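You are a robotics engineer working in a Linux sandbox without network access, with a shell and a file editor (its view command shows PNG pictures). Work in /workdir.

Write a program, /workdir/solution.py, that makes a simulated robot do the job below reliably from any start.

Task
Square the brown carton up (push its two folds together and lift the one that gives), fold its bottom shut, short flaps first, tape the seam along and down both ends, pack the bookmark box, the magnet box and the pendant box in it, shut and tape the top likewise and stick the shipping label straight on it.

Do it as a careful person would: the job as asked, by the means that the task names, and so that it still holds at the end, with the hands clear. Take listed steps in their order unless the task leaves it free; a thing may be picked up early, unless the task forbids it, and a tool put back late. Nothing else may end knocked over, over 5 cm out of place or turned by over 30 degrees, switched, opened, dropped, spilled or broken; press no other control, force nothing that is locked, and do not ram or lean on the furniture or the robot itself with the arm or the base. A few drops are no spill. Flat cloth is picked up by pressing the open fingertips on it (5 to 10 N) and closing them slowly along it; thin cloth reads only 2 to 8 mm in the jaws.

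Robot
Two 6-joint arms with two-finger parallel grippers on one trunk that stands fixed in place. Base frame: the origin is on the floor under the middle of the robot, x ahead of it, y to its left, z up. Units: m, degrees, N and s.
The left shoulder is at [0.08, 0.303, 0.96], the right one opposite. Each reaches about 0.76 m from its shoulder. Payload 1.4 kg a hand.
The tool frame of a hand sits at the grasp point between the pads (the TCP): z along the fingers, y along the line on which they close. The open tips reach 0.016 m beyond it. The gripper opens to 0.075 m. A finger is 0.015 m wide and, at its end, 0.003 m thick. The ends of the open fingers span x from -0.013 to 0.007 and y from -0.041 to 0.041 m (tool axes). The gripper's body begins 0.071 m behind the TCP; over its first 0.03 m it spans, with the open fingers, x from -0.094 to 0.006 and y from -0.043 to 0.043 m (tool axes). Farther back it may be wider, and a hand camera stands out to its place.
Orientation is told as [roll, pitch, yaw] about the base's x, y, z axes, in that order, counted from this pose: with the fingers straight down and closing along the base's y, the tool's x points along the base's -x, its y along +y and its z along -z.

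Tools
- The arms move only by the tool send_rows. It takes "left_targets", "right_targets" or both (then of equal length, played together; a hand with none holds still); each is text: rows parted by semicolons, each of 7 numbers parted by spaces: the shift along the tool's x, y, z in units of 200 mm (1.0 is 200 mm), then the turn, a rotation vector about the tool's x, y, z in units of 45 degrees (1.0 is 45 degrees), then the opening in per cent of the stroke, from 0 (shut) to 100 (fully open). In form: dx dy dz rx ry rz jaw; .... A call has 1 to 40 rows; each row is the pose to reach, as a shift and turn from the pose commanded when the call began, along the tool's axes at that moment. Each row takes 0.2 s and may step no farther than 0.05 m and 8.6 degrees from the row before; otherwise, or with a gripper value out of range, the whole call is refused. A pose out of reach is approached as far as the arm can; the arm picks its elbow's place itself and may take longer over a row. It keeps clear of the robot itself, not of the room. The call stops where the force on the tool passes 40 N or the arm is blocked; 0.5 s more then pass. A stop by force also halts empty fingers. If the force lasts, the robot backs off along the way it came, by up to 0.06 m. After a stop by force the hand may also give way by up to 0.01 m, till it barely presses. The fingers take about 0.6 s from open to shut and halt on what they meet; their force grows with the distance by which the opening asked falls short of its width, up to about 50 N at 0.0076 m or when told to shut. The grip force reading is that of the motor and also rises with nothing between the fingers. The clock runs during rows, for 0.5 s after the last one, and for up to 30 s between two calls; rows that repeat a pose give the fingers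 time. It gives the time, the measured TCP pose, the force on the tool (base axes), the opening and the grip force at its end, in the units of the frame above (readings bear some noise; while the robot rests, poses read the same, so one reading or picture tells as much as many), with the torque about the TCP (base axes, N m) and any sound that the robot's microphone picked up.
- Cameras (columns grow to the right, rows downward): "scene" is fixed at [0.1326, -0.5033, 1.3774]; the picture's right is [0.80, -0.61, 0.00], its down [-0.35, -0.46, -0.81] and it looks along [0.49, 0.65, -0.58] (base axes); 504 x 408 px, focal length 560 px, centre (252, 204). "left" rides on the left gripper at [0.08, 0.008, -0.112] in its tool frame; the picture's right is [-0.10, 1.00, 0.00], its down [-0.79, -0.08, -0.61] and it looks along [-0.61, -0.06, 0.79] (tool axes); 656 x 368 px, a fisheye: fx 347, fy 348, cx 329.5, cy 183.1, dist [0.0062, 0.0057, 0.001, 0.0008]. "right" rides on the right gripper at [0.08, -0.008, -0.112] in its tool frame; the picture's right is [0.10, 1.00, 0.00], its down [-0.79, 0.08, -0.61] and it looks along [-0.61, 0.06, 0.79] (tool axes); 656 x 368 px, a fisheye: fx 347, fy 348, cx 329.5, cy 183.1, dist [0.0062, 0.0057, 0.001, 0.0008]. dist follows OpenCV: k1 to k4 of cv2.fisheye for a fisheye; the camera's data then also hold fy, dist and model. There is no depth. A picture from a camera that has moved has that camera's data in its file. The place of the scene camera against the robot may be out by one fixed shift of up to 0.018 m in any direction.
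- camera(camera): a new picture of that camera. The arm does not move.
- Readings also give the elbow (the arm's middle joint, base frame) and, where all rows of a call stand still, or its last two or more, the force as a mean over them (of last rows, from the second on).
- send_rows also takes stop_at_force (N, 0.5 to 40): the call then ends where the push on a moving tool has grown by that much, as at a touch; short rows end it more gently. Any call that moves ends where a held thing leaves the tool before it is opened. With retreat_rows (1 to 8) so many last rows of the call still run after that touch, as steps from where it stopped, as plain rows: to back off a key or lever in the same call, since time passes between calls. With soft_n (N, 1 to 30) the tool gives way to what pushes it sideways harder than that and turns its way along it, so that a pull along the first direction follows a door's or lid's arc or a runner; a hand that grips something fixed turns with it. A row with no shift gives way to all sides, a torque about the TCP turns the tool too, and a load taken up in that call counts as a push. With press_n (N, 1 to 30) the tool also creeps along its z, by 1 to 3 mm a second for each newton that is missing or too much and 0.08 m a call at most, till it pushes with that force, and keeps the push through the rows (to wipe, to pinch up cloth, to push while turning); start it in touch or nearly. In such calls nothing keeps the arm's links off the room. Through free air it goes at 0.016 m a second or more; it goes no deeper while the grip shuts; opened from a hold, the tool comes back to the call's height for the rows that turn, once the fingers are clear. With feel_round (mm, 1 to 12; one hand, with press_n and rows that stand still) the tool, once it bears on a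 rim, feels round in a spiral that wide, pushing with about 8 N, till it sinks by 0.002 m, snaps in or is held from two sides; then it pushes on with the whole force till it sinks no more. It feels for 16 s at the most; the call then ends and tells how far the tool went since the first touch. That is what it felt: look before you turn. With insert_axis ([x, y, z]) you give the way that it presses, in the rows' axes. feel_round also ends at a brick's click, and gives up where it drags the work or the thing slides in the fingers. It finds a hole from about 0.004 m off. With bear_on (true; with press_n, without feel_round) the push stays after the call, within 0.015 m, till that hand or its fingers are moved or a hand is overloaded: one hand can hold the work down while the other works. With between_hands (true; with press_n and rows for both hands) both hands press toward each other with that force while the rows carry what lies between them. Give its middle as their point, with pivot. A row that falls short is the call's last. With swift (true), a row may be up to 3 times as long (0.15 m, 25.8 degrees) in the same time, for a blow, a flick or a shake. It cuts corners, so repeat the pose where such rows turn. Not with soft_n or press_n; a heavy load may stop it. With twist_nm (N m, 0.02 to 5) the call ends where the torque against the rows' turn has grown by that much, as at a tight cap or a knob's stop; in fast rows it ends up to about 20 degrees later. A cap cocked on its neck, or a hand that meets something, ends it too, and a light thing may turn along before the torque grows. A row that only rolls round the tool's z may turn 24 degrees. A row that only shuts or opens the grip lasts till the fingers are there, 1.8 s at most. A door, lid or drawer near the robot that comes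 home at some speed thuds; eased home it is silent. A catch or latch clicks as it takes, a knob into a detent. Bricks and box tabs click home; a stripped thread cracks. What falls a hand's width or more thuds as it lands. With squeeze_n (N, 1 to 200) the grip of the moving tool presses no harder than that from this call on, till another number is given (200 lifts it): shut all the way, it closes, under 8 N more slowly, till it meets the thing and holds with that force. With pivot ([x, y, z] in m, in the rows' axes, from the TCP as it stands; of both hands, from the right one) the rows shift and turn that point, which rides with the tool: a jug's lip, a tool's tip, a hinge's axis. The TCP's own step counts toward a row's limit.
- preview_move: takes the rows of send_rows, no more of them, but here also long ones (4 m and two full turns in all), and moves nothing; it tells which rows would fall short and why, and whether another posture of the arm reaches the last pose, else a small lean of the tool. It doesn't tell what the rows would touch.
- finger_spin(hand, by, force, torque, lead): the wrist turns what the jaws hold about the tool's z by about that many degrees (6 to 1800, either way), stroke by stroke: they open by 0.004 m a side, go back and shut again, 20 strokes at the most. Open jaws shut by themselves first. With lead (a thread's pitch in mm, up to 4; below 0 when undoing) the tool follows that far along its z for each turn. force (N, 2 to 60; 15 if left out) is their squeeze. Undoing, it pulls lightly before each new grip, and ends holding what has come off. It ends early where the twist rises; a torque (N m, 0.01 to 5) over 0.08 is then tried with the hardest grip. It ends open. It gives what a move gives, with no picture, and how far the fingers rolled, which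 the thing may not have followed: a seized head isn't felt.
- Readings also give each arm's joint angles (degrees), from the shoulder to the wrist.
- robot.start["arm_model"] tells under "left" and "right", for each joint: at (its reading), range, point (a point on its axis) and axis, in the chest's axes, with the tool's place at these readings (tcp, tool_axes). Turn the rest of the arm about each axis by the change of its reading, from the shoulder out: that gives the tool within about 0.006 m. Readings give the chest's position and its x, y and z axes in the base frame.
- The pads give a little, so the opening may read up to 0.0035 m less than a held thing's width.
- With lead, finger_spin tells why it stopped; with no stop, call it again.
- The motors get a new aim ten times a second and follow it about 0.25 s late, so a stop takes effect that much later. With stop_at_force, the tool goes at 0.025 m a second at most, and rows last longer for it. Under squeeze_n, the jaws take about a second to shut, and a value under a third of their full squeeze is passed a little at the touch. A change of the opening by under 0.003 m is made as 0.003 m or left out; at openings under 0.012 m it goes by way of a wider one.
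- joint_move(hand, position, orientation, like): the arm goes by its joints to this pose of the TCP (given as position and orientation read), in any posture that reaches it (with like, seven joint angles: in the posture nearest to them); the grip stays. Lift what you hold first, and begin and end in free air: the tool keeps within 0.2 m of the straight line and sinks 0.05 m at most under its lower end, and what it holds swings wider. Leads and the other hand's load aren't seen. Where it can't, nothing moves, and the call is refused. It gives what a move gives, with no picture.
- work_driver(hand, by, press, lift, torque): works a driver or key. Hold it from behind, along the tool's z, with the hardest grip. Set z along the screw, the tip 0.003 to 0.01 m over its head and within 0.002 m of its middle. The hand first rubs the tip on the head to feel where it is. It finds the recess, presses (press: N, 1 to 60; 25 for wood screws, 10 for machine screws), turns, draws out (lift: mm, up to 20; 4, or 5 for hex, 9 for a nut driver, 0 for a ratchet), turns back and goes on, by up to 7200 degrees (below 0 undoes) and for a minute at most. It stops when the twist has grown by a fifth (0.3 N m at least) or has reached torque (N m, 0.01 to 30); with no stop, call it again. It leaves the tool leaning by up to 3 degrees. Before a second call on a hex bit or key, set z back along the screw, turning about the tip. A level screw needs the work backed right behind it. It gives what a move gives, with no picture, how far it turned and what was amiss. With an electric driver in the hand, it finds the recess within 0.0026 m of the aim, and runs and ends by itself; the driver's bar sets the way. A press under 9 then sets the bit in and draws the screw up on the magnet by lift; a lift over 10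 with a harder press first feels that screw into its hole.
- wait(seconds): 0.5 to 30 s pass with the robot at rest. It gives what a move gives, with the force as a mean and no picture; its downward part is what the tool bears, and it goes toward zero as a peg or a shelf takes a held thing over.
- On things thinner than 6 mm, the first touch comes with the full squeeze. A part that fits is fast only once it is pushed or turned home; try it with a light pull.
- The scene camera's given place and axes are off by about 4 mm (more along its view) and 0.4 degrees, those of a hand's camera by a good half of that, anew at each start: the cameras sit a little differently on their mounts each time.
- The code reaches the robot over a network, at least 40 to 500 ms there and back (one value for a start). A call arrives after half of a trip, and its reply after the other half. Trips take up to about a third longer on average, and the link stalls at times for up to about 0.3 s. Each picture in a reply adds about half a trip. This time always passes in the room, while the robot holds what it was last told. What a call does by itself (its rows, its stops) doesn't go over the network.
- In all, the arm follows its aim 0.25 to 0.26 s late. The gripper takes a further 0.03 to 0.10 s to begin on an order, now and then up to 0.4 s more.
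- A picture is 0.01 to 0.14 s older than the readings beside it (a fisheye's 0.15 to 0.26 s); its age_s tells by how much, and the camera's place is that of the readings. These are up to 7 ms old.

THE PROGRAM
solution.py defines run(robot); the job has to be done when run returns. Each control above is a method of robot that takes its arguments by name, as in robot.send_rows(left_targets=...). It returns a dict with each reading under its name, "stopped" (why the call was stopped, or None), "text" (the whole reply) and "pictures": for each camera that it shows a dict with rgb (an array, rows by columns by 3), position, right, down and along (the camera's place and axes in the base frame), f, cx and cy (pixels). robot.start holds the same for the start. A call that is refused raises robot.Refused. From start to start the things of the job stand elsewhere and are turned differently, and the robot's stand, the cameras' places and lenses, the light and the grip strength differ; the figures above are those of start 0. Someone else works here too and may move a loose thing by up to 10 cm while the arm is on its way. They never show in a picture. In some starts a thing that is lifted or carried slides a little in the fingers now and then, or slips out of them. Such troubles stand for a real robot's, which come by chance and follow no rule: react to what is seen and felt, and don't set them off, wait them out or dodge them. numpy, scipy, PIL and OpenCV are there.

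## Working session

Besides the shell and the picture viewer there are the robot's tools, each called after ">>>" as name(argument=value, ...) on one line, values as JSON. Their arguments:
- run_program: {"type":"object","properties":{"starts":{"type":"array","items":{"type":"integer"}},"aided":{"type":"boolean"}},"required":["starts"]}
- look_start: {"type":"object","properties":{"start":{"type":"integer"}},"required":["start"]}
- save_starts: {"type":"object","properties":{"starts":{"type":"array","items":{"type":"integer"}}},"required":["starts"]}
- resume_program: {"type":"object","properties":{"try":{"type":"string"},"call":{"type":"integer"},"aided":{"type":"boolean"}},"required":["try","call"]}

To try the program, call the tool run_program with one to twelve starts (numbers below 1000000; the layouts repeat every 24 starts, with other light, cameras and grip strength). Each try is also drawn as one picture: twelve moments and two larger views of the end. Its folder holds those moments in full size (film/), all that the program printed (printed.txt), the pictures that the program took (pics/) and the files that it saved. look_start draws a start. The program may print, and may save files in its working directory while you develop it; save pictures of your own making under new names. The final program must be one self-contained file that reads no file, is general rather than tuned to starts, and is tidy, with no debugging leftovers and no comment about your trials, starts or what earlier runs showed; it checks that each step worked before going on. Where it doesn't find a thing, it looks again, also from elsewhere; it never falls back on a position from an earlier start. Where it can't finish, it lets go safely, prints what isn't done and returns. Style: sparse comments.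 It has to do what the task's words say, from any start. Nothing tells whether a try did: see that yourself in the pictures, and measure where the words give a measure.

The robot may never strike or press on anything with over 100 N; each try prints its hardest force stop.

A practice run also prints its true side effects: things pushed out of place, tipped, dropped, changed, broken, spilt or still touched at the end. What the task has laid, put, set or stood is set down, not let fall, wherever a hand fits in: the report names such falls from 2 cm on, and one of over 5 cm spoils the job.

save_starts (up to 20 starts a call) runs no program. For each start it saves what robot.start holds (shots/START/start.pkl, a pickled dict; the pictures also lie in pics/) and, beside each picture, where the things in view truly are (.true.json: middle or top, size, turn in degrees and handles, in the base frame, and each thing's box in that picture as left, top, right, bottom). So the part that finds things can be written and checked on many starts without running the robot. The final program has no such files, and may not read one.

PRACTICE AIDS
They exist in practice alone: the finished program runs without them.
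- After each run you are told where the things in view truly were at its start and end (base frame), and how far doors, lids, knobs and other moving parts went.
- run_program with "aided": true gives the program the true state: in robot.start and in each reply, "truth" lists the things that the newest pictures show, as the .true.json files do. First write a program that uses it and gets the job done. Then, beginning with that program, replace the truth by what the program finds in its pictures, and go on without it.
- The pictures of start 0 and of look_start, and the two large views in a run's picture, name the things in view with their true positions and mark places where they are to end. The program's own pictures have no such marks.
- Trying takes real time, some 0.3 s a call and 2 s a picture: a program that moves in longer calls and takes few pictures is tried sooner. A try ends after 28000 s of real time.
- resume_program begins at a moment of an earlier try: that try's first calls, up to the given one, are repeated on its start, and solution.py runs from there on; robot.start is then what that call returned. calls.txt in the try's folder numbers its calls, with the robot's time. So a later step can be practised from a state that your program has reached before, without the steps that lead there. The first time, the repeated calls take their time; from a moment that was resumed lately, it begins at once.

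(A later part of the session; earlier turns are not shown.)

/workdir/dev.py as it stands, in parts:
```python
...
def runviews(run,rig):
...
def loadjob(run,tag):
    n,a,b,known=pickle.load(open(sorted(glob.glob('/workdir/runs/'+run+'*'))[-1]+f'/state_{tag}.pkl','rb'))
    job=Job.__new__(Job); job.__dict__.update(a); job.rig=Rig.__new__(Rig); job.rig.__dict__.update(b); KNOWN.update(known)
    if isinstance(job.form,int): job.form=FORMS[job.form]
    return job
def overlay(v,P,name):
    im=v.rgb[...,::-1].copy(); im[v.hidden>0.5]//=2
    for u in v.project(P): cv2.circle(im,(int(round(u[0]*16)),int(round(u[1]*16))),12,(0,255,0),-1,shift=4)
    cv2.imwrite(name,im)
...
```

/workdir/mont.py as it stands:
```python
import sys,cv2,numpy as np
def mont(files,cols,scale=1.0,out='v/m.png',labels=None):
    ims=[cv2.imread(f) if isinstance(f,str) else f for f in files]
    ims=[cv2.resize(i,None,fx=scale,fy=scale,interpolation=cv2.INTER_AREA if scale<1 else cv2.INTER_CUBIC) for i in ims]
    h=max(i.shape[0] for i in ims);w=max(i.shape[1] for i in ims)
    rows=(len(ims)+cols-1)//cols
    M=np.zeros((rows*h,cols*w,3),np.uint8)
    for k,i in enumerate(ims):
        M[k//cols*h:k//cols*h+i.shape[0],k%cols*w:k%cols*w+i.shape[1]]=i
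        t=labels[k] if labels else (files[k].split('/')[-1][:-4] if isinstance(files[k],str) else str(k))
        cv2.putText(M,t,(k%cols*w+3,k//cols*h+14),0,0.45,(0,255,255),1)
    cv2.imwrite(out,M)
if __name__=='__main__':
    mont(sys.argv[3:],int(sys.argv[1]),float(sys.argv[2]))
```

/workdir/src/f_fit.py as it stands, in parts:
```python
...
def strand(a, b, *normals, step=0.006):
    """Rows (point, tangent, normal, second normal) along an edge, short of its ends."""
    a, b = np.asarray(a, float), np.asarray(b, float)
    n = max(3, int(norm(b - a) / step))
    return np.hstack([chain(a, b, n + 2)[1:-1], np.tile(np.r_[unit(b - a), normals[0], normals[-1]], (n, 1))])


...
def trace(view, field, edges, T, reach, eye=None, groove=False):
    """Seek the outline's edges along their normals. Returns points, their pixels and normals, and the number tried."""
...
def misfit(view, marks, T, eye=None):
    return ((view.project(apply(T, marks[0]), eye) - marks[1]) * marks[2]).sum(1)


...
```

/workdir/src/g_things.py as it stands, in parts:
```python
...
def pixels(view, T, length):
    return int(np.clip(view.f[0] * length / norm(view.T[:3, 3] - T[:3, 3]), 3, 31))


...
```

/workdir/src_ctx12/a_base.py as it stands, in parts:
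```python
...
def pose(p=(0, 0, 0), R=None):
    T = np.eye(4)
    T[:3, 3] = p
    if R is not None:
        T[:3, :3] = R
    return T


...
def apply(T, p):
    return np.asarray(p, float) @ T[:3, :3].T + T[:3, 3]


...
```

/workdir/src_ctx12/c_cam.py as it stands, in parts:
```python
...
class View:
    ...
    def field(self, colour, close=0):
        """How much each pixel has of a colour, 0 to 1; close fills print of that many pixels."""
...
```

View /workdir/v/m.png

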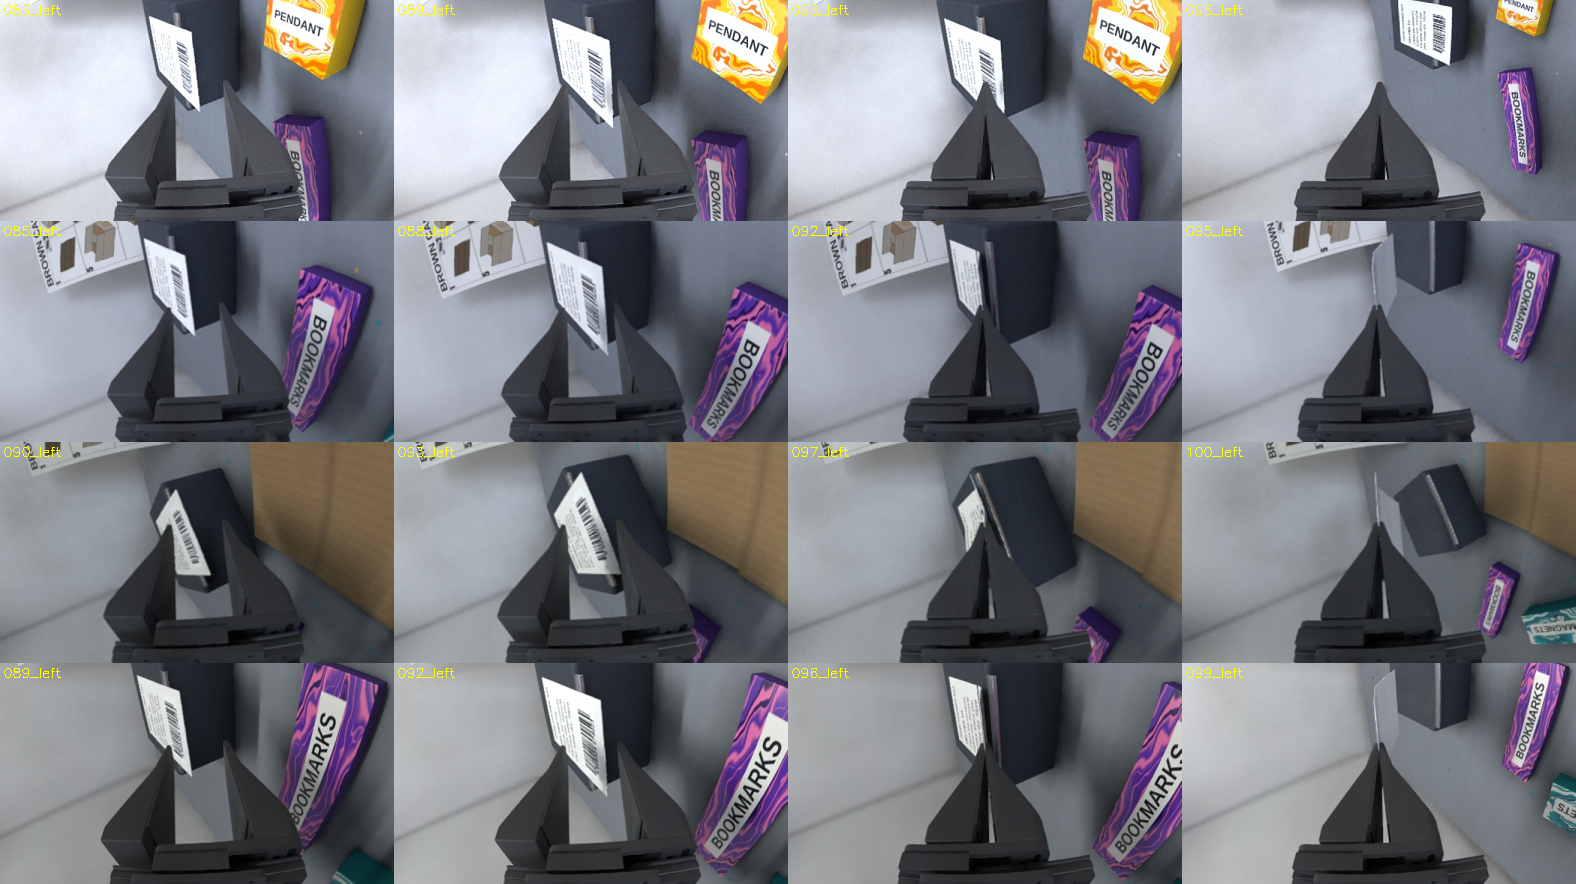

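```bash
cd /workdir && cat src/c_cam.py; grep -n "def find_label" -B3 -A32 src/g_things.py; grep -n "LABEL_HALF\|FEEDER" src/g_things.py | head; cat src/f_fit.py
```

```text
# ---------------------------------------------------------------- cameras

HUES = {"brown": (-60, 17, 0.3), "floor": (-29, 11, 0.4), "red": (-5, 14, 0.65), "tape": (-58, 12, 0.75),
        "yellow": (-78, 11, 0.9), "purple": (52, 22, 0.45), "teal": (180, 25, 0.45)}


def sample(image, uv, outside=0.0):
    uv = np.asarray(uv, np.float32)
    flat = uv.reshape(len(uv), -1, 2)
    return cv2.remap(image, flat, None, cv2.INTER_LINEAR, borderValue=outside).reshape(uv.shape[:-1])


def filled(image, size):
    kernel = cv2.getStructuringElement(cv2.MORPH_ELLIPSE, (size | 1,) * 2)
    return cv2.morphologyEx(image.astype(np.float32), cv2.MORPH_CLOSE, kernel)


class View:
    """One picture with its lens and its camera's pose (x right, y down, z along)."""

    def __init__(self, data, cast=None):
        self.rgb = np.ascontiguousarray(data["rgb"], dtype=np.uint8)
        U, _, V = np.linalg.svd(np.column_stack([data["right"], data["down"], data["along"]]))
        self.T = pose(data["position"], U @ V)
        self.f = vec(data["f"], data.get("fy", data["f"]))
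        self.c = vec(data["cx"], data["cy"])
        self.fisheye = data.get("model") == "fisheye"
        self.dist = np.asarray(data.get("dist", np.zeros(4)), float)
        self.hidden = np.zeros(self.rgb.shape[:2], np.float32)
        self.balance(cast)

    def balance(self, cast):
        """Hue, saturation and brightness, counted from the picture's greys."""
        self.smooth = cv2.GaussianBlur(self.rgb.astype(np.float32), (0, 0), 0.8)
        logs = np.log(self.smooth + 8)
        tint, light = logs[..., ::2] - logs[..., 1:2], logs.mean(-1)
        some = tint[::4, ::4].reshape(-1, 2)
        self.cast = np.median(some, 0) if cast is None else cast
        for radius in (0.15, 0.1, 0.1):
            near = np.linalg.norm(some - self.cast, axis=1) < radius
            if near.sum() > 200:
                self.cast = np.median(some[near], 0)
        tint = tint - self.cast
        self.hue = np.degrees(np.arctan2(tint[..., 1], tint[..., 0]))
        self.saturation, self.light = np.hypot(tint[..., 0], tint[..., 1]), light

    def field(self, colour, close=0):
        """How much each pixel has of a colour, 0 to 1; close fills print of that many pixels."""
        if colour == "white":
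            image = np.clip((self.light - np.percentile(self.light, 99)) / 1.2 + 1, 0, 1) * (self.saturation < 0.25)
        elif colour == "warm":
            image = self.smooth[..., 0] / math.exp(self.cast[0]) - self.smooth[..., 2] / math.exp(self.cast[1])
            image = image / max(20.0, np.percentile(image, 92))
        else:
            hue, width, full = HUES[colour]
            image = np.clip((width - np.abs(wrap(self.hue - hue))) / 6 + 0.5, 0, 1) * np.minimum(self.saturation / full, 1)
        return filled(image, close)

    def hide_balls(self, balls):
        reach = np.linalg.norm(balls[:, :3] - self.T[:3, 3], axis=1)
        ahead = (balls[:, :3] - self.T[:3, 3]) @ self.T[:3, 2] > 0.02
        for uv, r in zip(self.project(balls[ahead, :3]), (self.f[0] * (balls[:, 3] + 0.008) / reach)[ahead]):
            cv2.circle(self.hidden, tuple(int(c) for c in uv), int(min(r * 1.15, 400)), 1.0, -1)

    def hide_hull(self, points):
        points = np.asarray(points)
        dense = np.vstack([points] + [(points + p) / 2 for p in points])
        hull = cv2.convexHull(np.clip(self.project(dense), -2000, 2000).astype(np.int32))
        cv2.fillConvexPoly(self.hidden, hull, 1.0)
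        cv2.polylines(self.hidden, [hull], True, 1.0, 12)

    def bend(self, t):
        k, t2 = self.dist, t * t
        return t * (1 + t2 * (k[0] + t2 * (k[1] + t2 * (k[2] + t2 * k[3]))))

    def project(self, P, T=None):
        T = self.T if T is None else T
        Q = (np.asarray(P, float) - T[:3, 3]) @ T[:3, :3]
        if self.fisheye:
            r = np.maximum(np.hypot(Q[..., 0], Q[..., 1]), 1e-9)
            scale = self.bend(np.minimum(np.arctan2(r, Q[..., 2]), 1.6)) / r
        else:
            scale = 1 / np.maximum(Q[..., 2], 1e-3)
        return Q[..., :2] * scale[..., None] * self.f + self.c
115-    return T if share > 0.4 else None
116-
117-
118:def find_label(views, near=None, spread=0.14):
119-    """The label's pose on the table below it; x runs from its free end into the feeder."""
120-    def stencil(x, y):
121-        shape = rectangle(x, y, LABEL_HALF, 0.014)
122-        return shape * ((shape > 0) | (x > -0.025))
123-
124-    T, score = search(views, "white", TABLE + FEEDER_TOP, stencil, 0.095, np.arange(-100, 101, 5), near, spread)
125-    if score < 0.4:
126-        return None
127-    (a, b), z = LABEL_HALF, FEEDER_TOP
128-    edges = np.vstack([strand((-0.03, s * b, z), (a, s * b, z), s * EY, step=0.004) for s in (-1, 1)]
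129-                      + [strand((a, -b, z), (a, b, z), EX, step=0.004)])
130-    views = sharpest(views, T[:3, 3] + EZ * z)
131-    T, share = refine(views, [v.field("white", pixels(v, T, 0.012)) for v in views], edges, T, (10, 6, 3))
132-    return T if share > 0.5 else None
133-
134-
135-def white_at(view, point, size=0.02):
136-    """Whether label paper shows round this point."""
137-    around_it = point + np.stack([*np.meshgrid(*[np.linspace(-size, size, 11)] * 2), np.zeros((11, 11))], -1)
138-    return sample(view.field("white", 13), view.project(around_it)).mean() > 0.5
139-
140-
141-def find_table_edge(views, flat):
142-    """A pose on the table's front edge with x pointing onto the table."""
143-    centre = apply(flat, (0.075, 0, 0))
144-    image, seen, cells = level_map(views, [v.field("floor") for v in views], TABLE, centre - 0.45, centre + 0.45)
145-    points, floor = cells[seen > 0] - centre, image[seen > 0] > 0.4
146-    best = (0, None)
147-    for yaw in np.arange(-70, 71, 2.0):
148-        rows = np.round(points @ vec(cos(yaw), sin(yaw), 0) / GRID).astype(int) + 200
149-        count = np.bincount(rows, floor, 400)
150-        step = np.convolve(count, [-1] * 4 + [1] * 4, "same")
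5:LABEL_HALF, FEEDER_TOP = vec(0.057, 0.038), 0.075
121:        shape = rectangle(x, y, LABEL_HALF, 0.014)
124:    T, score = search(views, "white", TABLE + FEEDER_TOP, stencil, 0.095, np.arange(-100, 101, 5), near, spread)
127:    (a, b), z = LABEL_HALF, FEEDER_TOP
# ---------------------------------------------------------------- fitting shapes to pictures

GRID = 0.004


def level_map(views, fields, z, low, high):
    """Mean of the fields over the views on the level z, and how many views see each cell."""
    xs, ys = np.arange(low[0], high[0], GRID), np.arange(low[1], high[1], GRID)
    cells = np.stack([*np.meshgrid(xs, ys), np.full((len(ys), len(xs)), z)], -1)
    total, seen = np.zeros((2,) + cells.shape[:2], np.float32)
    for view, field in zip(views, fields):
        uv = view.project(cells)
        free = sample(view.hidden, uv, 1.0) < 0.01
        total += free * sample(field, uv)
        seen += free
    return total / np.maximum(seen, 1), seen, cells


def search(views, colour, z, stencil, size, yaws, near=None, spread=0.0, gaps=1, unseen=0.4):
    """The flat pose at which stencil(x, y) (1 in, -1 out, else 0) best matches a colour, and its score."""
    if near is None:
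        low, high = vec(-0.05, -0.95), vec(0.95, 0.7)
    else:
        low, high = near[:2] - spread - size, near[:2] + spread + size
    image, seen, cells = level_map(views, [v.field(colour, 5) for v in views], z, low, high)
    image = ((filled(image, gaps) - unseen) * (seen > 0)).astype(np.float32)
    allowed = 1.0 if near is None else np.abs(cells[..., :2] - near[:2]).max(-1) <= spread
    x, y = np.meshgrid(*[np.arange(-round(size / GRID), round(size / GRID) + 1) * GRID] * 2)
    best = (0.0, None)
    for yaw in yaws:
        kernel = stencil(x * cos(yaw) + y * sin(yaw), y * cos(yaw) - x * sin(yaw)).astype(np.float32)
        kernel /= np.where(kernel > 0, kernel[kernel > 0].sum(), -kernel[kernel < 0].sum())
        score = cv2.filter2D(image, -1, kernel, borderType=cv2.BORDER_CONSTANT) * allowed
        cell = np.unravel_index(score.argmax(), score.shape)
        if score[cell] > best[0]:
            best = (float(score[cell]), flat_pose(*cells[cell][:2], yaw))
    return best[1], best[0]


def rectangle(x, y, half, rim=0.016):
    beyond = np.maximum(np.abs(x) - half[0], np.abs(y) - half[1])
    return (beyond < 0) * 1.0 - ((beyond > 0.004) & (beyond < 0.004 + rim))


def coverage(view, field, shrink):
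    """A function that tells how well the hull of some points covers the field and nothing else."""
    weight = cv2.resize((field - 0.45) * (1 - view.hidden), None, fx=1 / shrink, fy=1 / shrink, interpolation=cv2.INTER_AREA)

    def score(points):
        mask, uv = np.zeros(weight.shape, np.uint8), np.clip(view.project(points), -500, 1200)
        cv2.fillConvexPoly(mask, cv2.convexHull((((uv + 0.5) / shrink - 0.5) * 16).astype(np.int32)), 1, shift=4)
        return float(weight[mask > 0].sum())

    return score


def climb(score, x, moves):
    """The best score near x and where it is, by ever smaller moves."""
    best = score(x)
    for size in (4, 2, 1, 0.5):
        for _ in range(30):
            value, trial = highest((score(x + s * d), x + s * d) for s in (-size, size) for d in moves)
            if value <= best:
                break
            best, x = value, trial
    return best, x


def strand(a, b, *normals, step=0.006):
    """Rows (point, tangent, normal, second normal) along an edge, short of its ends."""
    a, b = np.asarray(a, float), np.asarray(b, float)
    n = max(3, int(norm(b - a) / step))
    return np.hstack([chain(a, b, n + 2)[1:-1], np.tile(np.r_[unit(b - a), normals[0], normals[-1]], (n, 1))])


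def cuboid(low, high, step=0.006):
    rows, axes = [], np.eye(3)
    for k in range(3):
        i, j = (k + 1) % 3, (k + 2) % 3
        for si in (-1, 1):
            for sj in (-1, 1):
                a, b = np.array(low, float), np.array(high, float)
                a[i] = b[i] = high[i] if si > 0 else low[i]
                a[j] = b[j] = high[j] if sj > 0 else low[j]
                rows.append(strand(a, b, si * axes[i], sj * axes[j], step=step))
    return np.vstack(rows)


def circle(centre, radius):
    out = np.array([(cos(a), sin(a), 0) for a in range(0, 360, 8)])
    return np.hstack([centre + radius * out, np.cross(EZ, out), out, out])


def trace(view, field, edges, T, reach, eye=None, groove=False):
    """Seek the outline's edges along their normals. Returns points, their pixels and normals, and the number tried."""
    eye = view.T if eye is None else eye
    toward = apply(np.linalg.inv(T), eye[:3, 3]) - edges[:, :3]
    facing = (toward * edges[:, 6:9]).sum(1) * (toward * edges[:, 9:]).sum(1)
    edges = edges[(facing < 0) | (edges[:, 6:9] == edges[:, 9:]).all(1)]
    if not len(edges):
        return np.zeros((0, 3)), np.zeros((0, 2)), np.zeros((0, 2)), 0
    uv, along, out = (view.project(apply(T, edges[:, :3] + 0.001 * d), eye)
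                      for d in (0, edges[:, 3:6], edges[:, 6:9] + edges[:, 9:]))
    normal = (along - uv)[:, ::-1] * (1, -1)
    normal *= np.sign((normal * (out - uv)).sum(1, keepdims=True)) / (np.linalg.norm(normal, axis=1, keepdims=True) + 1e-9)
    steps = np.arange(-reach, reach + 0.01, 0.25)
    spots = uv[:, None] + steps[None, :, None] * normal[:, None]
    value = {d: sample(field, spots + d * normal[:, None]) for d in (-3, -1, 0, 1, 3)}
    if groove:
        fall = np.minimum(value[-3], value[3]) - value[0]
    else:
        fall = value[-1] - value[1] + 0.25 * (value[-3] - value[3])
    free = sum(sample(view.hidden, spots + d * normal[:, None], 1.0) for d in (-3, 3)) < 0.01
    fall = fall * free
    at = (fall * (1 - 0.25 * np.abs(steps) / max(reach, 12))).argmax(1)
    rows = np.arange(len(at))
    good = (fall[rows, at] > 0.25) & (at > 0) & (at < len(steps) - 1)
    return edges[good, :3], spots[rows, at][good], normal[good], int(free[:, len(steps) // 2].sum())


def misfit(view, marks, T, eye=None):
    return ((view.project(apply(T, marks[0]), eye) - marks[1]) * marks[2]).sum(1)


def slid(T, x):
    """A pose on the table after a shift (mm) and a turn (degrees)."""
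    return T @ flat_pose(x[0] * 0.001, x[1] * 0.001, x[2], 0)


def refine(views, fields, edges, T, reaches=(14, 8, 4, 3)):
    """Slide and turn a pose on the table till its outline fits. Also gives the share of the outline that does."""
    x, errors, tried = np.zeros(3), np.zeros(0), 0
    for reach in reaches:
        marks = [trace(v, f, edges, slid(T, x), reach) for v, f in zip(views, fields)]
        fit = least_squares(lambda x: np.concatenate([misfit(v, m, slid(T, x)) for v, m in zip(views, marks)] + [x / 25]),
                            x, loss="cauchy", f_scale=max(1.0, reach / 4), max_nfev=25)
        x, errors, tried = fit.x, fit.fun[:-3], sum(m[3] for m in marks)
    return slid(T, x), float((np.abs(errors) < 2).sum() / max(tried, 25))
```

```bash
cd /workdir && cat src/j_place.py; cat dev.py
```

```text
# ---------------------------------------------------------------- the work place

BODY = [Block(pose((-0.1, 0, 0.45)), (0.25, 0.6, 0.45)), Block(pose((-0.05, 0, 1.1)), (0.09, 0.1, 0.4))]
GUN_PARTS = (((-0.085, -0.018, 0.029), (0.07, 0.013, 0.029)), ((0.037, 0.0075, 0.029), (0.053, 0.053, 0.029)),
             ((0.12, -0.04, 0.029), (0.035, 0.025, 0.029)))
FLAT_BULK = ((0.075, 0, 0.006), (0.185, FLAP_END, 0.006))


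def rest_pose(hand):
    return arm_frames(hand, vec(4, 0, 92, 68, 90, 0))[-1]


def lying(T, size):
    return Block(up(T, size[2] / 2), np.asarray(size) / 2)


def gun_blocks(G):
    return [Block(G @ pose(centre), half) for centre, half in GUN_PARTS]


def beside(balls, blocks):
    return min([1.0] + [float((b.distance(balls[:, :3]) - balls[:, 3]).min()) for b in blocks])


def footprint(C, hand, T):
    """The room, lined up with the frame C, that a hand at T takes near the table."""
    balls = placed(inv(C), np.vstack([arm_balls(hand, T, 0), placed(T, tip_balls(0))]))
    low = balls[balls[:, 2] - balls[:, 3] < 0.048]
    a, b = (low[:, :3] - low[:, 3:]).min(0), (low[:, :3] + low[:, 3:]).max(0)
    return Block(C @ pose((a + b) / 2), (b - a) / 2 + (0.004, 0.004, 0.1))


def first_good(options, score, enough):
    """The first option that scores enough, else the best; and its score."""
    best = (None, -1.0)
    for option in options:
        value = score(option)
        if value > best[1]:
            best = (option, value)
        if value >= enough:
            break
    return best


class Place:
    """What stands where, how to look at it, and free travel between it."""

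    def __init__(self, robot):
        self.rig = Rig(robot)
        self.boxes, self.gun, self.label, self.carton = {}, None, None, None
        self.form, self.shear, self.bulk = None, 88.0, FLAT_BULK
        self.edge, self.wall, self.back = None, 0.41, 0.39
        self.load, self.carried, self.station = dict.fromkeys(HANDS), None, None
        self.gun_home = self.gun_turned = self.bending = None

    def blocks(self, *skip):
        out = BODY + [Block(pose((0.4, self.wall + 0.5, 1.0)), (1.0, 0.5, 1.0)),
                      Block(self.edge @ pose((self.back, 0, 0), rot(EY, 20)) @ pose((0.2, 0, 0.1)), (0.2, 0.32, 0.25))]
        out += [lying(T, BOXES[name][1]) for name, T in self.boxes.items() if name not in skip]
        if self.gun is not None and "gun" not in skip:
            out += gun_blocks(self.gun)
        if self.label is not None and "label" not in skip:
            out += [lying(self.label @ pose((0.026, 0, 0)), (0.12, 0.118, FEEDER_TOP)), Block(up(self.label, FEEDER_TOP), (*LABEL_HALF, 0))]
        if self.carton is not None and "carton" not in skip:
            out.append(Block(self.carton @ pose(self.bulk[0]), self.bulk[1]))
        return out

    def on_table(self, points):
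        """How far the points stay behind the table's front edge."""
        return float(apply(inv(self.edge), points[..., :3])[..., 0].min())

    def slack(self, hand, poses, blocks, jaw=0.0, partner=None):
        """The least clearance (m) over some poses; a degree of room in the joints counts as 2 mm."""
        least = room(hand, *poses) * 0.002
        for T in poses if least > 0 else ():
            balls = arm_balls(hand, T, jaw)
            least = min(least, clearance(balls, blocks), beside(placed(T, tip_balls(jaw)), blocks),
                        1.0 if partner is None else apart(balls, partner))
        return least

    def partner(self, hand):
        h, rig = other(hand), self.rig
        balls = arm_balls(h, rig.at[h], rig.jaw[h])
        return balls if self.load[h] is None else np.vstack([balls, placed(rig.at[h], self.load[h])])

    def travel(self, hand, goal, jaw=None, extra=()):
        rig, load, blocks, stops = self.rig, self.load[hand], self.blocks() + list(extra), 0
        for attempt in range(5):
            way = free_way(hand, rig.cmd[hand], goal, blocks, self.partner(hand), load, rig.jaw[hand] if jaw is None else jaw, stops)
            stop = rig.move(speed=0.2 if load is None else 0.14, turn=40, jaw=jaw, **{hand: way})
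            off = gap(rig.at[hand], goal)
            held_up = stop or off[0] > 0.035 or off[1] > 10
            if off[0] > 0.005 and load is None or held_up: print("  travel off", hand, stop, np.round(off, 3), (rig.at[hand] - goal)[:3, 3])  # DEBUG
            if not held_up and (off[0] < 0.008 or load is not None or attempt > stops):
                return
            rig.resync(hand)
            if held_up:
                stops += 1
                steps = [shifted(rig.cmd[hand], 0.025 * unit(d)) for d in itertools.product((-1, 0, 1), (-1, 0, 1), (0, 1)) if any(d)]
                rig.move(speed=0.06, **{hand: max(steps, key=lambda T: self.slack(hand, [T], blocks, rig.jaw[hand], self.partner(hand)))})
        raise Failed(f"the {hand} arm does not get through")

    def rest(self, *hands):
        for h in hands:
            if max(gap(self.rig.cmd[h], rest_pose(h))) > 0.01:
                self.travel(h, rest_pose(h), jaw=0.0)

    def back_off(self):
        rig = self.rig
        rig.resync(*HANDS)
        rig.move(speed=0.06, **{h: up(rig.at[h], 0.04) for h in HANDS})

    def snapshot(self, hand):
        self.rig.wait(0.5)
        return self.rig.look(hand)

    def view_from(self, hand, target, distances=(0.22, 0.3), elevations=(50, 90), near=None, avoid=(), extra=(), show=None, side=EZ):
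        """A picture of a point from its given side, in a posture close to near and far from the pictures in avoid."""
        blocks, partner = self.blocks() + list(extra), self.partner(hand)
        q = solve_arm(hand, self.rig.cmd[hand] if near is None else near)[0]

        def cost(T):
            eye = apply(T, CAMERA)
            return (np.abs(solve_arm(hand, T)[0] - q).max() + 600 * max(0, 0.52 - unit(eye - target) @ side)
                    + (0 if show is None else 250 * (1 - in_sight(T, show)))
                    + sum(1500 * max(0, 0.15 - norm(eye - v.T[:3, 3])) for v in avoid))

        for T in sorted(viewpoints(hand, target, distances, elevations, 4000, 0 if show is None else 32), key=cost):
            if self.slack(hand, [T], blocks, partner=partner) > 0.02:
                self.travel(hand, T, jaw=0.0, extra=extra)
                return [self.snapshot(hand)]
        return []

    def seek(self, finder, name, hand, target, views=(), **where):
        """Run a finder on the given pictures, then on new ones from further places."""
        views = list(views)
        found = finder(views) if views else None
        for attempt in range(4):
            if found is not None:
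                return found
            if attempt == 2:
                where.update(distances=(0.3, 0.45), elevations=(35, 90))
            views += self.view_from(hand, target, avoid=views, **where)
            found = finder(views[-1:]) if views else None
            if found is None and attempt:
                found = finder(views + [self.rig.look("scene")])
        if found is None:
            raise Failed(f"the {name} is not to be seen")
        return found

    def hunt(self, finder, name, near, views=(), extra=()):
        """Like seek, but all over the table, beginning near a point."""
        views = list(views)
        spots = [apply(self.edge, (x, y, 0)) for x in (0.1, 0.3) for y in (-0.42, -0.14, 0.14, 0.36)]
        spots = [near] + sorted(spots, key=lambda spot: norm(spot - near))
        found = finder(views) if views else None
        while found is None and spots:
            spot = spots.pop(0)
            hand = HANDS[int(spot[1] < 0)]
            self.rest(other(hand))
            new = self.view_from(hand, spot, (0.28, 0.42), (42, 90), extra=extra)
            views += new
            found = finder(new) if new else None
            found = finder(views) if found is None and len(views) > 1 else found
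        if found is None:
            raise Failed(f"the {name} is not to be seen")
        return found

    def inspect(self, finder, name, hand, grasp, target, jaw):
        """Find a thing anew from close by, if possible with the hand already turned for its grasp."""
        T, views = tip_at(target, grasp[:3, :3], (-0.03, 0, 0.105)), []
        if unit(apply(T, CAMERA) - target)[2] > 0.65 and self.slack(hand, [T], self.blocks(), jaw, self.partner(hand)) > 0.012:
            self.travel(hand, T, jaw=jaw)
            views = [self.snapshot(hand)]
        return self.seek(finder, name, hand, target, views, near=up(grasp, 0.08))

    def set_carton(self, T, form):
        self.carton, self.form = T, form
        self.bulk = ((0, 0, form.half[2]), form.half + 0.003)

    def view_carton(self, hand, finder):
        near = on_end(self.carton, hand, -0.02, self.form.height + 0.03, 20, off=0.05)
        end = MIRROR[hand] * HALF_L
        show = [(end, y, z) for y in (-0.04, 0.04) for z in np.linspace(0.02, self.form.height - 0.02, 4)]
        show += [self.form.half * (x, y, z) for x in (-1, 1) for y in (-1, 1) for z in (0, 2)]
        return self.seek(finder, "carton", hand, apply(self.carton, (0, 0, self.form.half[2])), distances=(0.33, 0.42),
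                         elevations=(32, 55), near=near, show=apply(self.carton, show), side=-inward(self.carton, hand))

    def measure(self, *hands):
        """Find the opened carton anew with each of these hands; returns each picture with its own finding."""
        def finder(views):
            T, shear, share = find_carton(views[-1], self.form, self.carton)
            if share > 0.4:
                self.carton = T
            return (views[-1], T, shear) if share > 0.6 and views[-1].name in HANDS else None

        for _ in range(2):
            before, found = self.carton, []
            for h in hands:
                found.append(self.view_carton(h, finder))
            self.carton, self.shear = blend(found[0][1], found[-1][1], 0.5), (found[0][2] + found[-1][2]) / 2
            if gap(before, self.carton)[0] < 0.04:
                break
        return [f[:2] for f in found]

    def survey(self):
        rig = self.rig
        views = [rig.look(c, data) for c, data in rig.robot.start["pictures"].items()]
        clutter = [Block(pose((0.8, 0, TABLE)), (0.6, 1.0, FEEDER_TOP))]
        for _ in range(3):
            flat = spot_flat(views)
            if flat is None:
                rig.move(**{h: rest_pose(h) for h in HANDS})
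                views = [rig.look(c) for c in ("scene",) + HANDS]
                continue
            self.edge = find_table_edge(views, flat)
            if self.edge is None:
                self.edge = flat @ flat_pose(0.075, -FLAP_END, 90, 0)
            self.rest("right", "left")
            views = [self.snapshot(h) for h in HANDS]
            for h in HANDS:
                blocks, partner = self.blocks() + clutter, self.partner(h)
                poses = [T for T in viewpoints(h, apply(flat, FLAT_BULK[0]), (0.29, 0.38), (50, 90), 2500)
                         if abs(T[:3, 1] @ flat[:3, 0]) > 0.45 and self.slack(h, [T], blocks, partner=partner) > 0.022]
                for T in varied(h, poses, 9, rig.cmd[h]) if poses else ():
                    self.travel(h, T, extra=clutter)
                    views.append(self.snapshot(h))
                self.travel(h, rest_pose(h), extra=clutter)
            views.append(rig.look("scene"))
            self.carton, sound = adjust(rig, views, flat)
            if sound:
                break
            views = views[-1:] + [rig.look(c) for c in HANDS]
        else:
            raise Failed("the flat carton cannot be measured")
        edge = find_table_edge(views, self.carton)
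        self.edge = self.edge if edge is None else edge
        left, right = apply(self.edge, (0.22, 0.32, 0)), apply(self.edge, (0.25, -0.35, 0))
        self.label = self.hunt(find_label, "label", left + self.edge[:3, 0] * 0.1, views, clutter)
        for name in BOXES:
            self.boxes[name] = self.hunt(lambda v: find_box(v, name), name + " box", left, views, clutter)
        self.gun = self.hunt(find_gun, "tape gun", right, views, clutter)
        self.widen()

    def widen(self):
        """The wall and the leaflet lie beyond all things."""
        corners = [apply(T, BOXES[name][1] * (a, b, 0)) for name, T in self.boxes.items() for a in (-0.5, 0.5) for b in (-0.5, 0.5)]
        self.wall = max(self.wall, max(p[1] for p in corners + [apply(self.label, (0, 0.06, 0))]) + 0.07)
        self.back = max(self.back, apply(inv(self.edge), corners)[:, 0].max() + 0.03)
# development loader: everything in src/ in one namespace, plus logging against the truth
import glob, pickle, json, os, sys, time, atexit, traceback
os.environ['OMP_NUM_THREADS']=os.environ['OPENBLAS_NUM_THREADS']='1'
for _f in sorted(glob.glob('/workdir/src/*.py')):
    exec(compile(open(_f).read(), _f, 'exec'))
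cv2.setNumThreads(1)
np.set_printoptions(precision=3, suppress=True, linewidth=170)
KNOWN={}
def to_rpy(R): return Rotation.from_matrix(R @ DOWN).as_euler("xyz", degrees=True)
FORMS=[None,TUBE,TALL,UPTURNED,OPEN,SHUT,AJAR[UPTURNED],AJAR[SHUT],LYING]
def truth(reply):
    t = reply.get('truth') or []
    if isinstance(t, dict): t = t['things']
    d = {x['name'].replace('brown carton ', ''): x for x in t}
    KNOWN.update(d); return d
def start_truth(n):
    T = {}
    for s in (n % 24, n % 24 + 24):
        for c in ('scene', 'left', 'right'):
            f = f'/workdir/shots/{s}/pics/000_{c}.true.json'
            if os.path.exists(f):
                for t in json.load(open(f))['things']: T[t['name'].replace('brown carton ', '')] = t
    return T
def angles(d=None):
    d=KNOWN if d is None else d
    return ' '.join(f"{''.join(w[0] if w!='back' else 'k' for w in k.split()[:-1])}{'W' if k.endswith('wall') else ''}={v['now']:.0f}" for k, v in sorted(d.items()) if k=='left wall' or 'flap' in k and abs(v['now'])>2)
def kframe(d=None):
    d=KNOWN if d is None else d
    l,r=vec(*d['left wall']['centre']),vec(*d['right wall']['centre'])
    u=unit(r-l); v=-unit(d['left wall']['axis']); v=unit(v-u*(u@v))
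    return pose((l+r)/2,np.c_[u,v,np.cross(u,v)])
def err(T,t,per=360,dy=0):
    if T is None: return 'NONE'
    if t is None: return '(%.0f %.0f %.0f)'%(T[0,3]*1000,T[1,3]*1000,heading(T[:3,0]))
    return '%.0f %.0f %.1f'%(*(T[:2,3]-t['centre'][:2])*1000,wrap(heading(T[:3,0])-t['yaw']-dy,per))
def keep(v,name):
    pickle.dump(v.__dict__,open(name+'.pkl','wb')); cv2.imwrite(name+'.png',v.rgb[...,::-1])
def load(f):
    v=View.__new__(View); v.__dict__=pickle.load(open(f,'rb')); return v
def ortho(v,T,xr,yr,res=0.0005,grid=0.02):
    xs=np.arange(xr[0],xr[1],res);ys=np.arange(yr[1],yr[0],-res)
    P=np.stack([*np.meshgrid(xs,ys),np.zeros((len(ys),len(xs)))],-1)
    uv=v.project(apply(T,P)).astype(np.float32)
    return cv2.remap(v.rgb[...,::-1],uv[...,0],uv[...,1],cv2.INTER_CUBIC).copy()
class Counted:
    # counts calls, keeps the truth and the replies' texts
    def __init__(self,robot,n0=0):
        self._r=robot; self.n=n0; self.start=robot.start; self.Refused=robot.Refused; self.txt=open('texts.txt','w'); truth(robot.start)
    def __getattr__(self,name):
        def call(**kw):
            self.n+=1
            r=getattr(self._r,name)(**kw); truth(r)
            odd={k:v for k,v in r.items() if not k.startswith(('left_','right_','chest')) and 'joints allow' not in k and k not in('t','stopped','text','pictures','truth','arm_model','stops so far') and v!='rip'}
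            if r.get('stopped'): odd['stopped']=r['stopped']
            if name!='camera': self.txt.write(f'#{self.n} {name} '+r['text']+'\n'); self.txt.flush()
            if odd and name!='camera': print(f'   !#{self.n}',str(odd)[:200])
            return r
        return call
def st(rig, tag='', hands=HANDS):
    s = f"[#{rig.robot.n} {rig.last['t']:.0f}s] {tag}"
    for h in hands:
        s += f" | {h[0]} p={rig.at[h][:3,3]} e={((rig.at[h][:3, 3] - rig.cmd[h][:3, 3]) * 1000).round(0)} F={rig.force(h)} o={rig.opening(h)*1000:.1f}"
    print(s)
def save(job,tag):
    r=job.rig.robot; job.rig.robot=None; job.rig.__dict__.pop('seen',None)
    pickle.dump((r.n,{k:(FORMS.index(v) if k=='form' else v) for k,v in job.__dict__.items() if k!='rig'},job.rig.__dict__,dict(KNOWN)),open(f'state_{tag}.pkl','wb')); job.rig.robot=r
    print(f'== {tag} done at call {r.n}, {job.rig.last["t"]:.0f} s')
def begin(robot,cls,resume=None):
    sys.stdout=open('log.txt','w',buffering=1)
    if not resume: return cls(Counted(robot))
    n,a,b,known=pickle.load(open(f'/workdir/runs/{resume[0]}/state_{resume[1]}.pkl','rb'))
    job=cls.__new__(cls); job.__dict__.update(a); job.rig=Rig.__new__(Rig); job.rig.__dict__.update(b); job.rig.robot=Counted(robot,n); KNOWN.update(known)
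    if isinstance(job.form,int): job.form=FORMS[job.form]
    return job
def report(job):
    s='   '
    K=KNOWN
    if job.carton is not None and job.form is None: s+='flat '+err(job.carton,K.get('brown carton'))
    elif job.carton is not None:
        try:
            T=kframe(); d=apply(inv(job.carton),T[:3,3])*1000
            s+='carton true-in-frame %s yaw %.1f z-axis %s'%(d.round(0),wrap(heading(T[:3,0])-heading(job.carton[:3,0]),180),T[:3,2].round(2))
        except Exception as e: s+=repr(e)
    s+=' '+angles()+' | '+' '.join(k[0]+' '+err(T,K.get(k+' box'),90)+' |' for k,T in job.boxes.items())+' gun '+err(job.gun,K.get('red tape gun'))
    print(s)
def devrun(robot,resume=None,upto=99,before=None):
    job=begin(robot,Job,resume); job.report=None; del job.report
    first=0 if not resume else int(resume[1])+1
    try:
        if before: before(job)
        for i,(name,step) in enumerate(job.steps()):
            if first<=i<=upto:
                t=time.process_time(); print('--',i,name,time.strftime('%H:%M:%S'))
                job.attempt(step); job.rig.look('scene'); report(job); print('   cpu %.0f'%(time.process_time()-t)); save(job,str(i))
    except Exception:
        print('\n'.join(l for l in traceback.format_exc().splitlines() if l.startswith('  File') or not l.startswith(' '))[-700:]); st(job.rig,'END'); job.rig.look('scene'); report(job)
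    return job
def picview(png,cast=None):
    d=json.load(open(png[:-4]+'.json')); d['rgb']=cv2.imread(png)[...,::-1]
    return View(d,cast)
def runviews(run,rig):
    # (name, view) for every picture of a run, posed as the rig would
    import re
    R=sorted(glob.glob('/workdir/runs/'+run+'*'))[-1]; reads=[]
    for blk in re.split(r'(?m)^#',open(R+'/texts.txt').read())[1:]:
        g=lambda k:eval(re.search(k+r': (.*)',blk)[1])
        reads.append({h:(pose(g(h+'_position'),from_rpy(g(h+'_orientation'))),g(h+'_opening')) for h in HANDS})
    for f in sorted(glob.glob(R+'/pics/*.png'),key=lambda f:int(os.path.basename(f).split('_')[0])):
        cam=f[:-4].split('_')[-1]
        if cam=='scene': continue
        d=json.load(open(f[:-4]+'.json')); d['rgb']=cv2.imread(f)[...,::-1]
        r=min(reads,key=lambda r:norm(apply(r[cam][0],(0.08,-0.008*MIRROR[cam],-0.112))-d['position']))
        for h in HANDS: rig.read[h]=r[h][0]; rig.at[h]=rig.corrected(h,r[h][0]); rig.last[h+'_opening']=r[h][1]
        yield os.path.basename(f)[:-4],rig.look(cam,d)
def loadjob(run,tag):
    n,a,b,known=pickle.load(open(sorted(glob.glob('/workdir/runs/'+run+'*'))[-1]+f'/state_{tag}.pkl','rb'))
    job=Job.__new__(Job); job.__dict__.update(a); job.rig=Rig.__new__(Rig); job.rig.__dict__.update(b); KNOWN.update(known)
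    if isinstance(job.form,int): job.form=FORMS[job.form]
    return job
def overlay(v,P,name):
    im=v.rgb[...,::-1].copy(); im[v.hidden>0.5]//=2
    for u in v.project(P): cv2.circle(im,(int(round(u[0]*16)),int(round(u[1]*16))),12,(0,255,0),-1,shift=4)
    cv2.imwrite(name,im)
def surveyed(run,start):
    # calibrate offline on the survey pictures of a run
    class R: pass
    r=R(); r.start=pickle.load(open(f'/workdir/shots/{start%24}/start.pkl','rb')); rig=Rig(r)
    named=list(runviews(f'{run}_start{start}',rig))[:26]; views=[v for _,v in named]
    T,ok=adjust(rig,views[:22],spot_flat(views[:3]))
    for v in views: rig.repose(v)
    return rig,named,T
```

```bash
cd /workdir && cat > t61.py <<'E'
from dev import *
(a,b),z=LABEL_HALF,FEEDER_TOP
E4=np.vstack([strand((-a,s*b,z),(a,s*b,z),s*EY,step=0.004) for s in (-1,1)]+[strand((s*a,-b,z),(s*a,b,z),s*EX,step=0.004) for s in (-1,1)])
def fit(v,T,tilt=False):
    f=v.field("white",pixels(v,T,0.012))
    def mv(x): return T@pose((x[0]*.001,x[1]*.001,x[2]*.001+z),rot(EZ,x[3])@rot(EY,x[4])@rot(EX,x[5]))@pose((0,0,-z))
    x=np.zeros(6)
    for reach in (30,20,10,6,3):
        m=trace(v,f,E4,mv(x),reach)
        r=least_squares(lambda x:np.r_[misfit(v,m,mv(x)),x[:4]/25,x[4:]/(3 if tilt else .01)],x,loss='cauchy',f_scale=max(1,reach/4)); x=r.x
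    return x,np.mean(np.abs(r.fun[:-6])<1.5),len(m[0]),mv(x)
for s in (26,40,27,35):
    job=loadjob(f'069_start{s}','L'); vs=[(n,v) for n,v in runviews(f'069_start{s}',job.rig) if v.name=='left'][-5:-2]
    print(s)
    for n,v in vs:
        for tilt in (0,1):
            x,g,k,T=fit(v,job.label,tilt)
            print('  ',n,x.round(1),round(g,2),k,'eye',apply(inv(job.label),v.T[:3,3]).round(3))
        overlay(v,np.vstack([apply(job.label,E4[:,:3]),apply(T,E4[::2,:3])]),f'v/l{s}_{n}.png')
E
rm -f v/l*_left.png; python3 t61.py; python3 mont.py 3 0.8 v/l26_* v/l40_* v/l35_*
```

```text
26
   081_left [ 8.5 -0.9 -8.9  0.3  0.   0. ] 1.0 71 eye [-0.129 -0.019  0.27 ]
   081_left [ 7.8 -0.9 -7.6  0.2  0.7  0.2] 1.0 71 eye [-0.129 -0.019  0.27 ]
   086_left [ 6.1  0.6 -8.9  0.  -0.   0. ] 1.0 59 eye [-0.186 -0.082  0.133]
   086_left [ 6.6  0.7 -9.  -0.  -0.1  0.1] 1.0 59 eye [-0.186 -0.082  0.133]
   089_left [ 8.8  1.3 -9.9  0.  -0.   0. ] 0.97 62 eye [-0.156 -0.082  0.134]
   089_left [ 12.2   4.  -12.8   0.9   0.8   2. ] 1.0 64 eye [-0.156 -0.082  0.134]
40
   080_left [ 2.6  0.1 -2.2  0.2  0.  -0. ] 0.99 70 eye [-0.125 -0.04   0.236]
   080_left [ 2.2  0.1 -1.6  0.1  0.3 -0.3] 0.99 69 eye [-0.125 -0.04   0.236]
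   085_left [ 4.4  0.9 -6.9 -0.7  0.  -0. ] 1.0 74 eye [-0.189 -0.08   0.131]
   085_left [ 1.5 -0.1 -6.  -0.3  0.5 -0.3] 1.0 74 eye [-0.189 -0.08   0.131]
   088_left [ 4.2  0.  -6.  -0.6  0.   0. ] 0.96 76 eye [-0.159 -0.082  0.132]
   088_left [ 3.1 -0.2 -5.8 -0.2  0.5 -0. ] 0.96 77 eye [-0.159 -0.082  0.132]
27
   085_left [ 0.8 -0.2 -0.9 -0.2 -0.  -0. ] 1.0 73 eye [-0.114  0.046  0.25 ]
   085_left [ 1.  -0.3 -1.4 -0.2 -0.3 -0.4] 1.0 73 eye [-0.114  0.046  0.25 ]
   090_left [-0.1  1.6 -2.1  0.8 -0.   0. ] 0.96 70 eye [-0.209  0.01   0.132]
   090_left [ 0.1  1.3 -2.   0.9 -0.2  0.6] 0.97 68 eye [-0.209  0.01   0.132]
   093_left [ 0.6  1.  -2.1 -0.2  0.   0. ] 0.99 68 eye [-0.181  0.011  0.133]
   093_left [ 0.1  1.  -2.1 -0.2  0.2  0.2] 0.99 68 eye [-0.181  0.011  0.133]
35
   084_left [ 1.5 -0.1 -1.3  0.1  0.  -0. ] 0.99 72 eye [-0.128 -0.017  0.253]
   084_left [ 1.2  0.  -0.9  0.   0.3 -0.5] 1.0 72 eye [-0.128 -0.017  0.253]
   089_left [ 3.6  0.9 -0.4 -0.4 -0.  -0. ] 1.0 82 eye [-0.183 -0.075  0.132]
   089_left [ 1.4  0.2  0.3 -0.3  0.2 -0.5] 1.0 82 eye [-0.183 -0.075  0.132]
   092_left [ 3.   0.8 -0.4 -0.3  0.  -0. ] 1.0 81 eye [-0.152 -0.074  0.132]
   092_left [ 1.7  0.3  0.1 -0.3  0.2 -0.5] 0.99 81 eye [-0.152 -0.074  0.132]
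```

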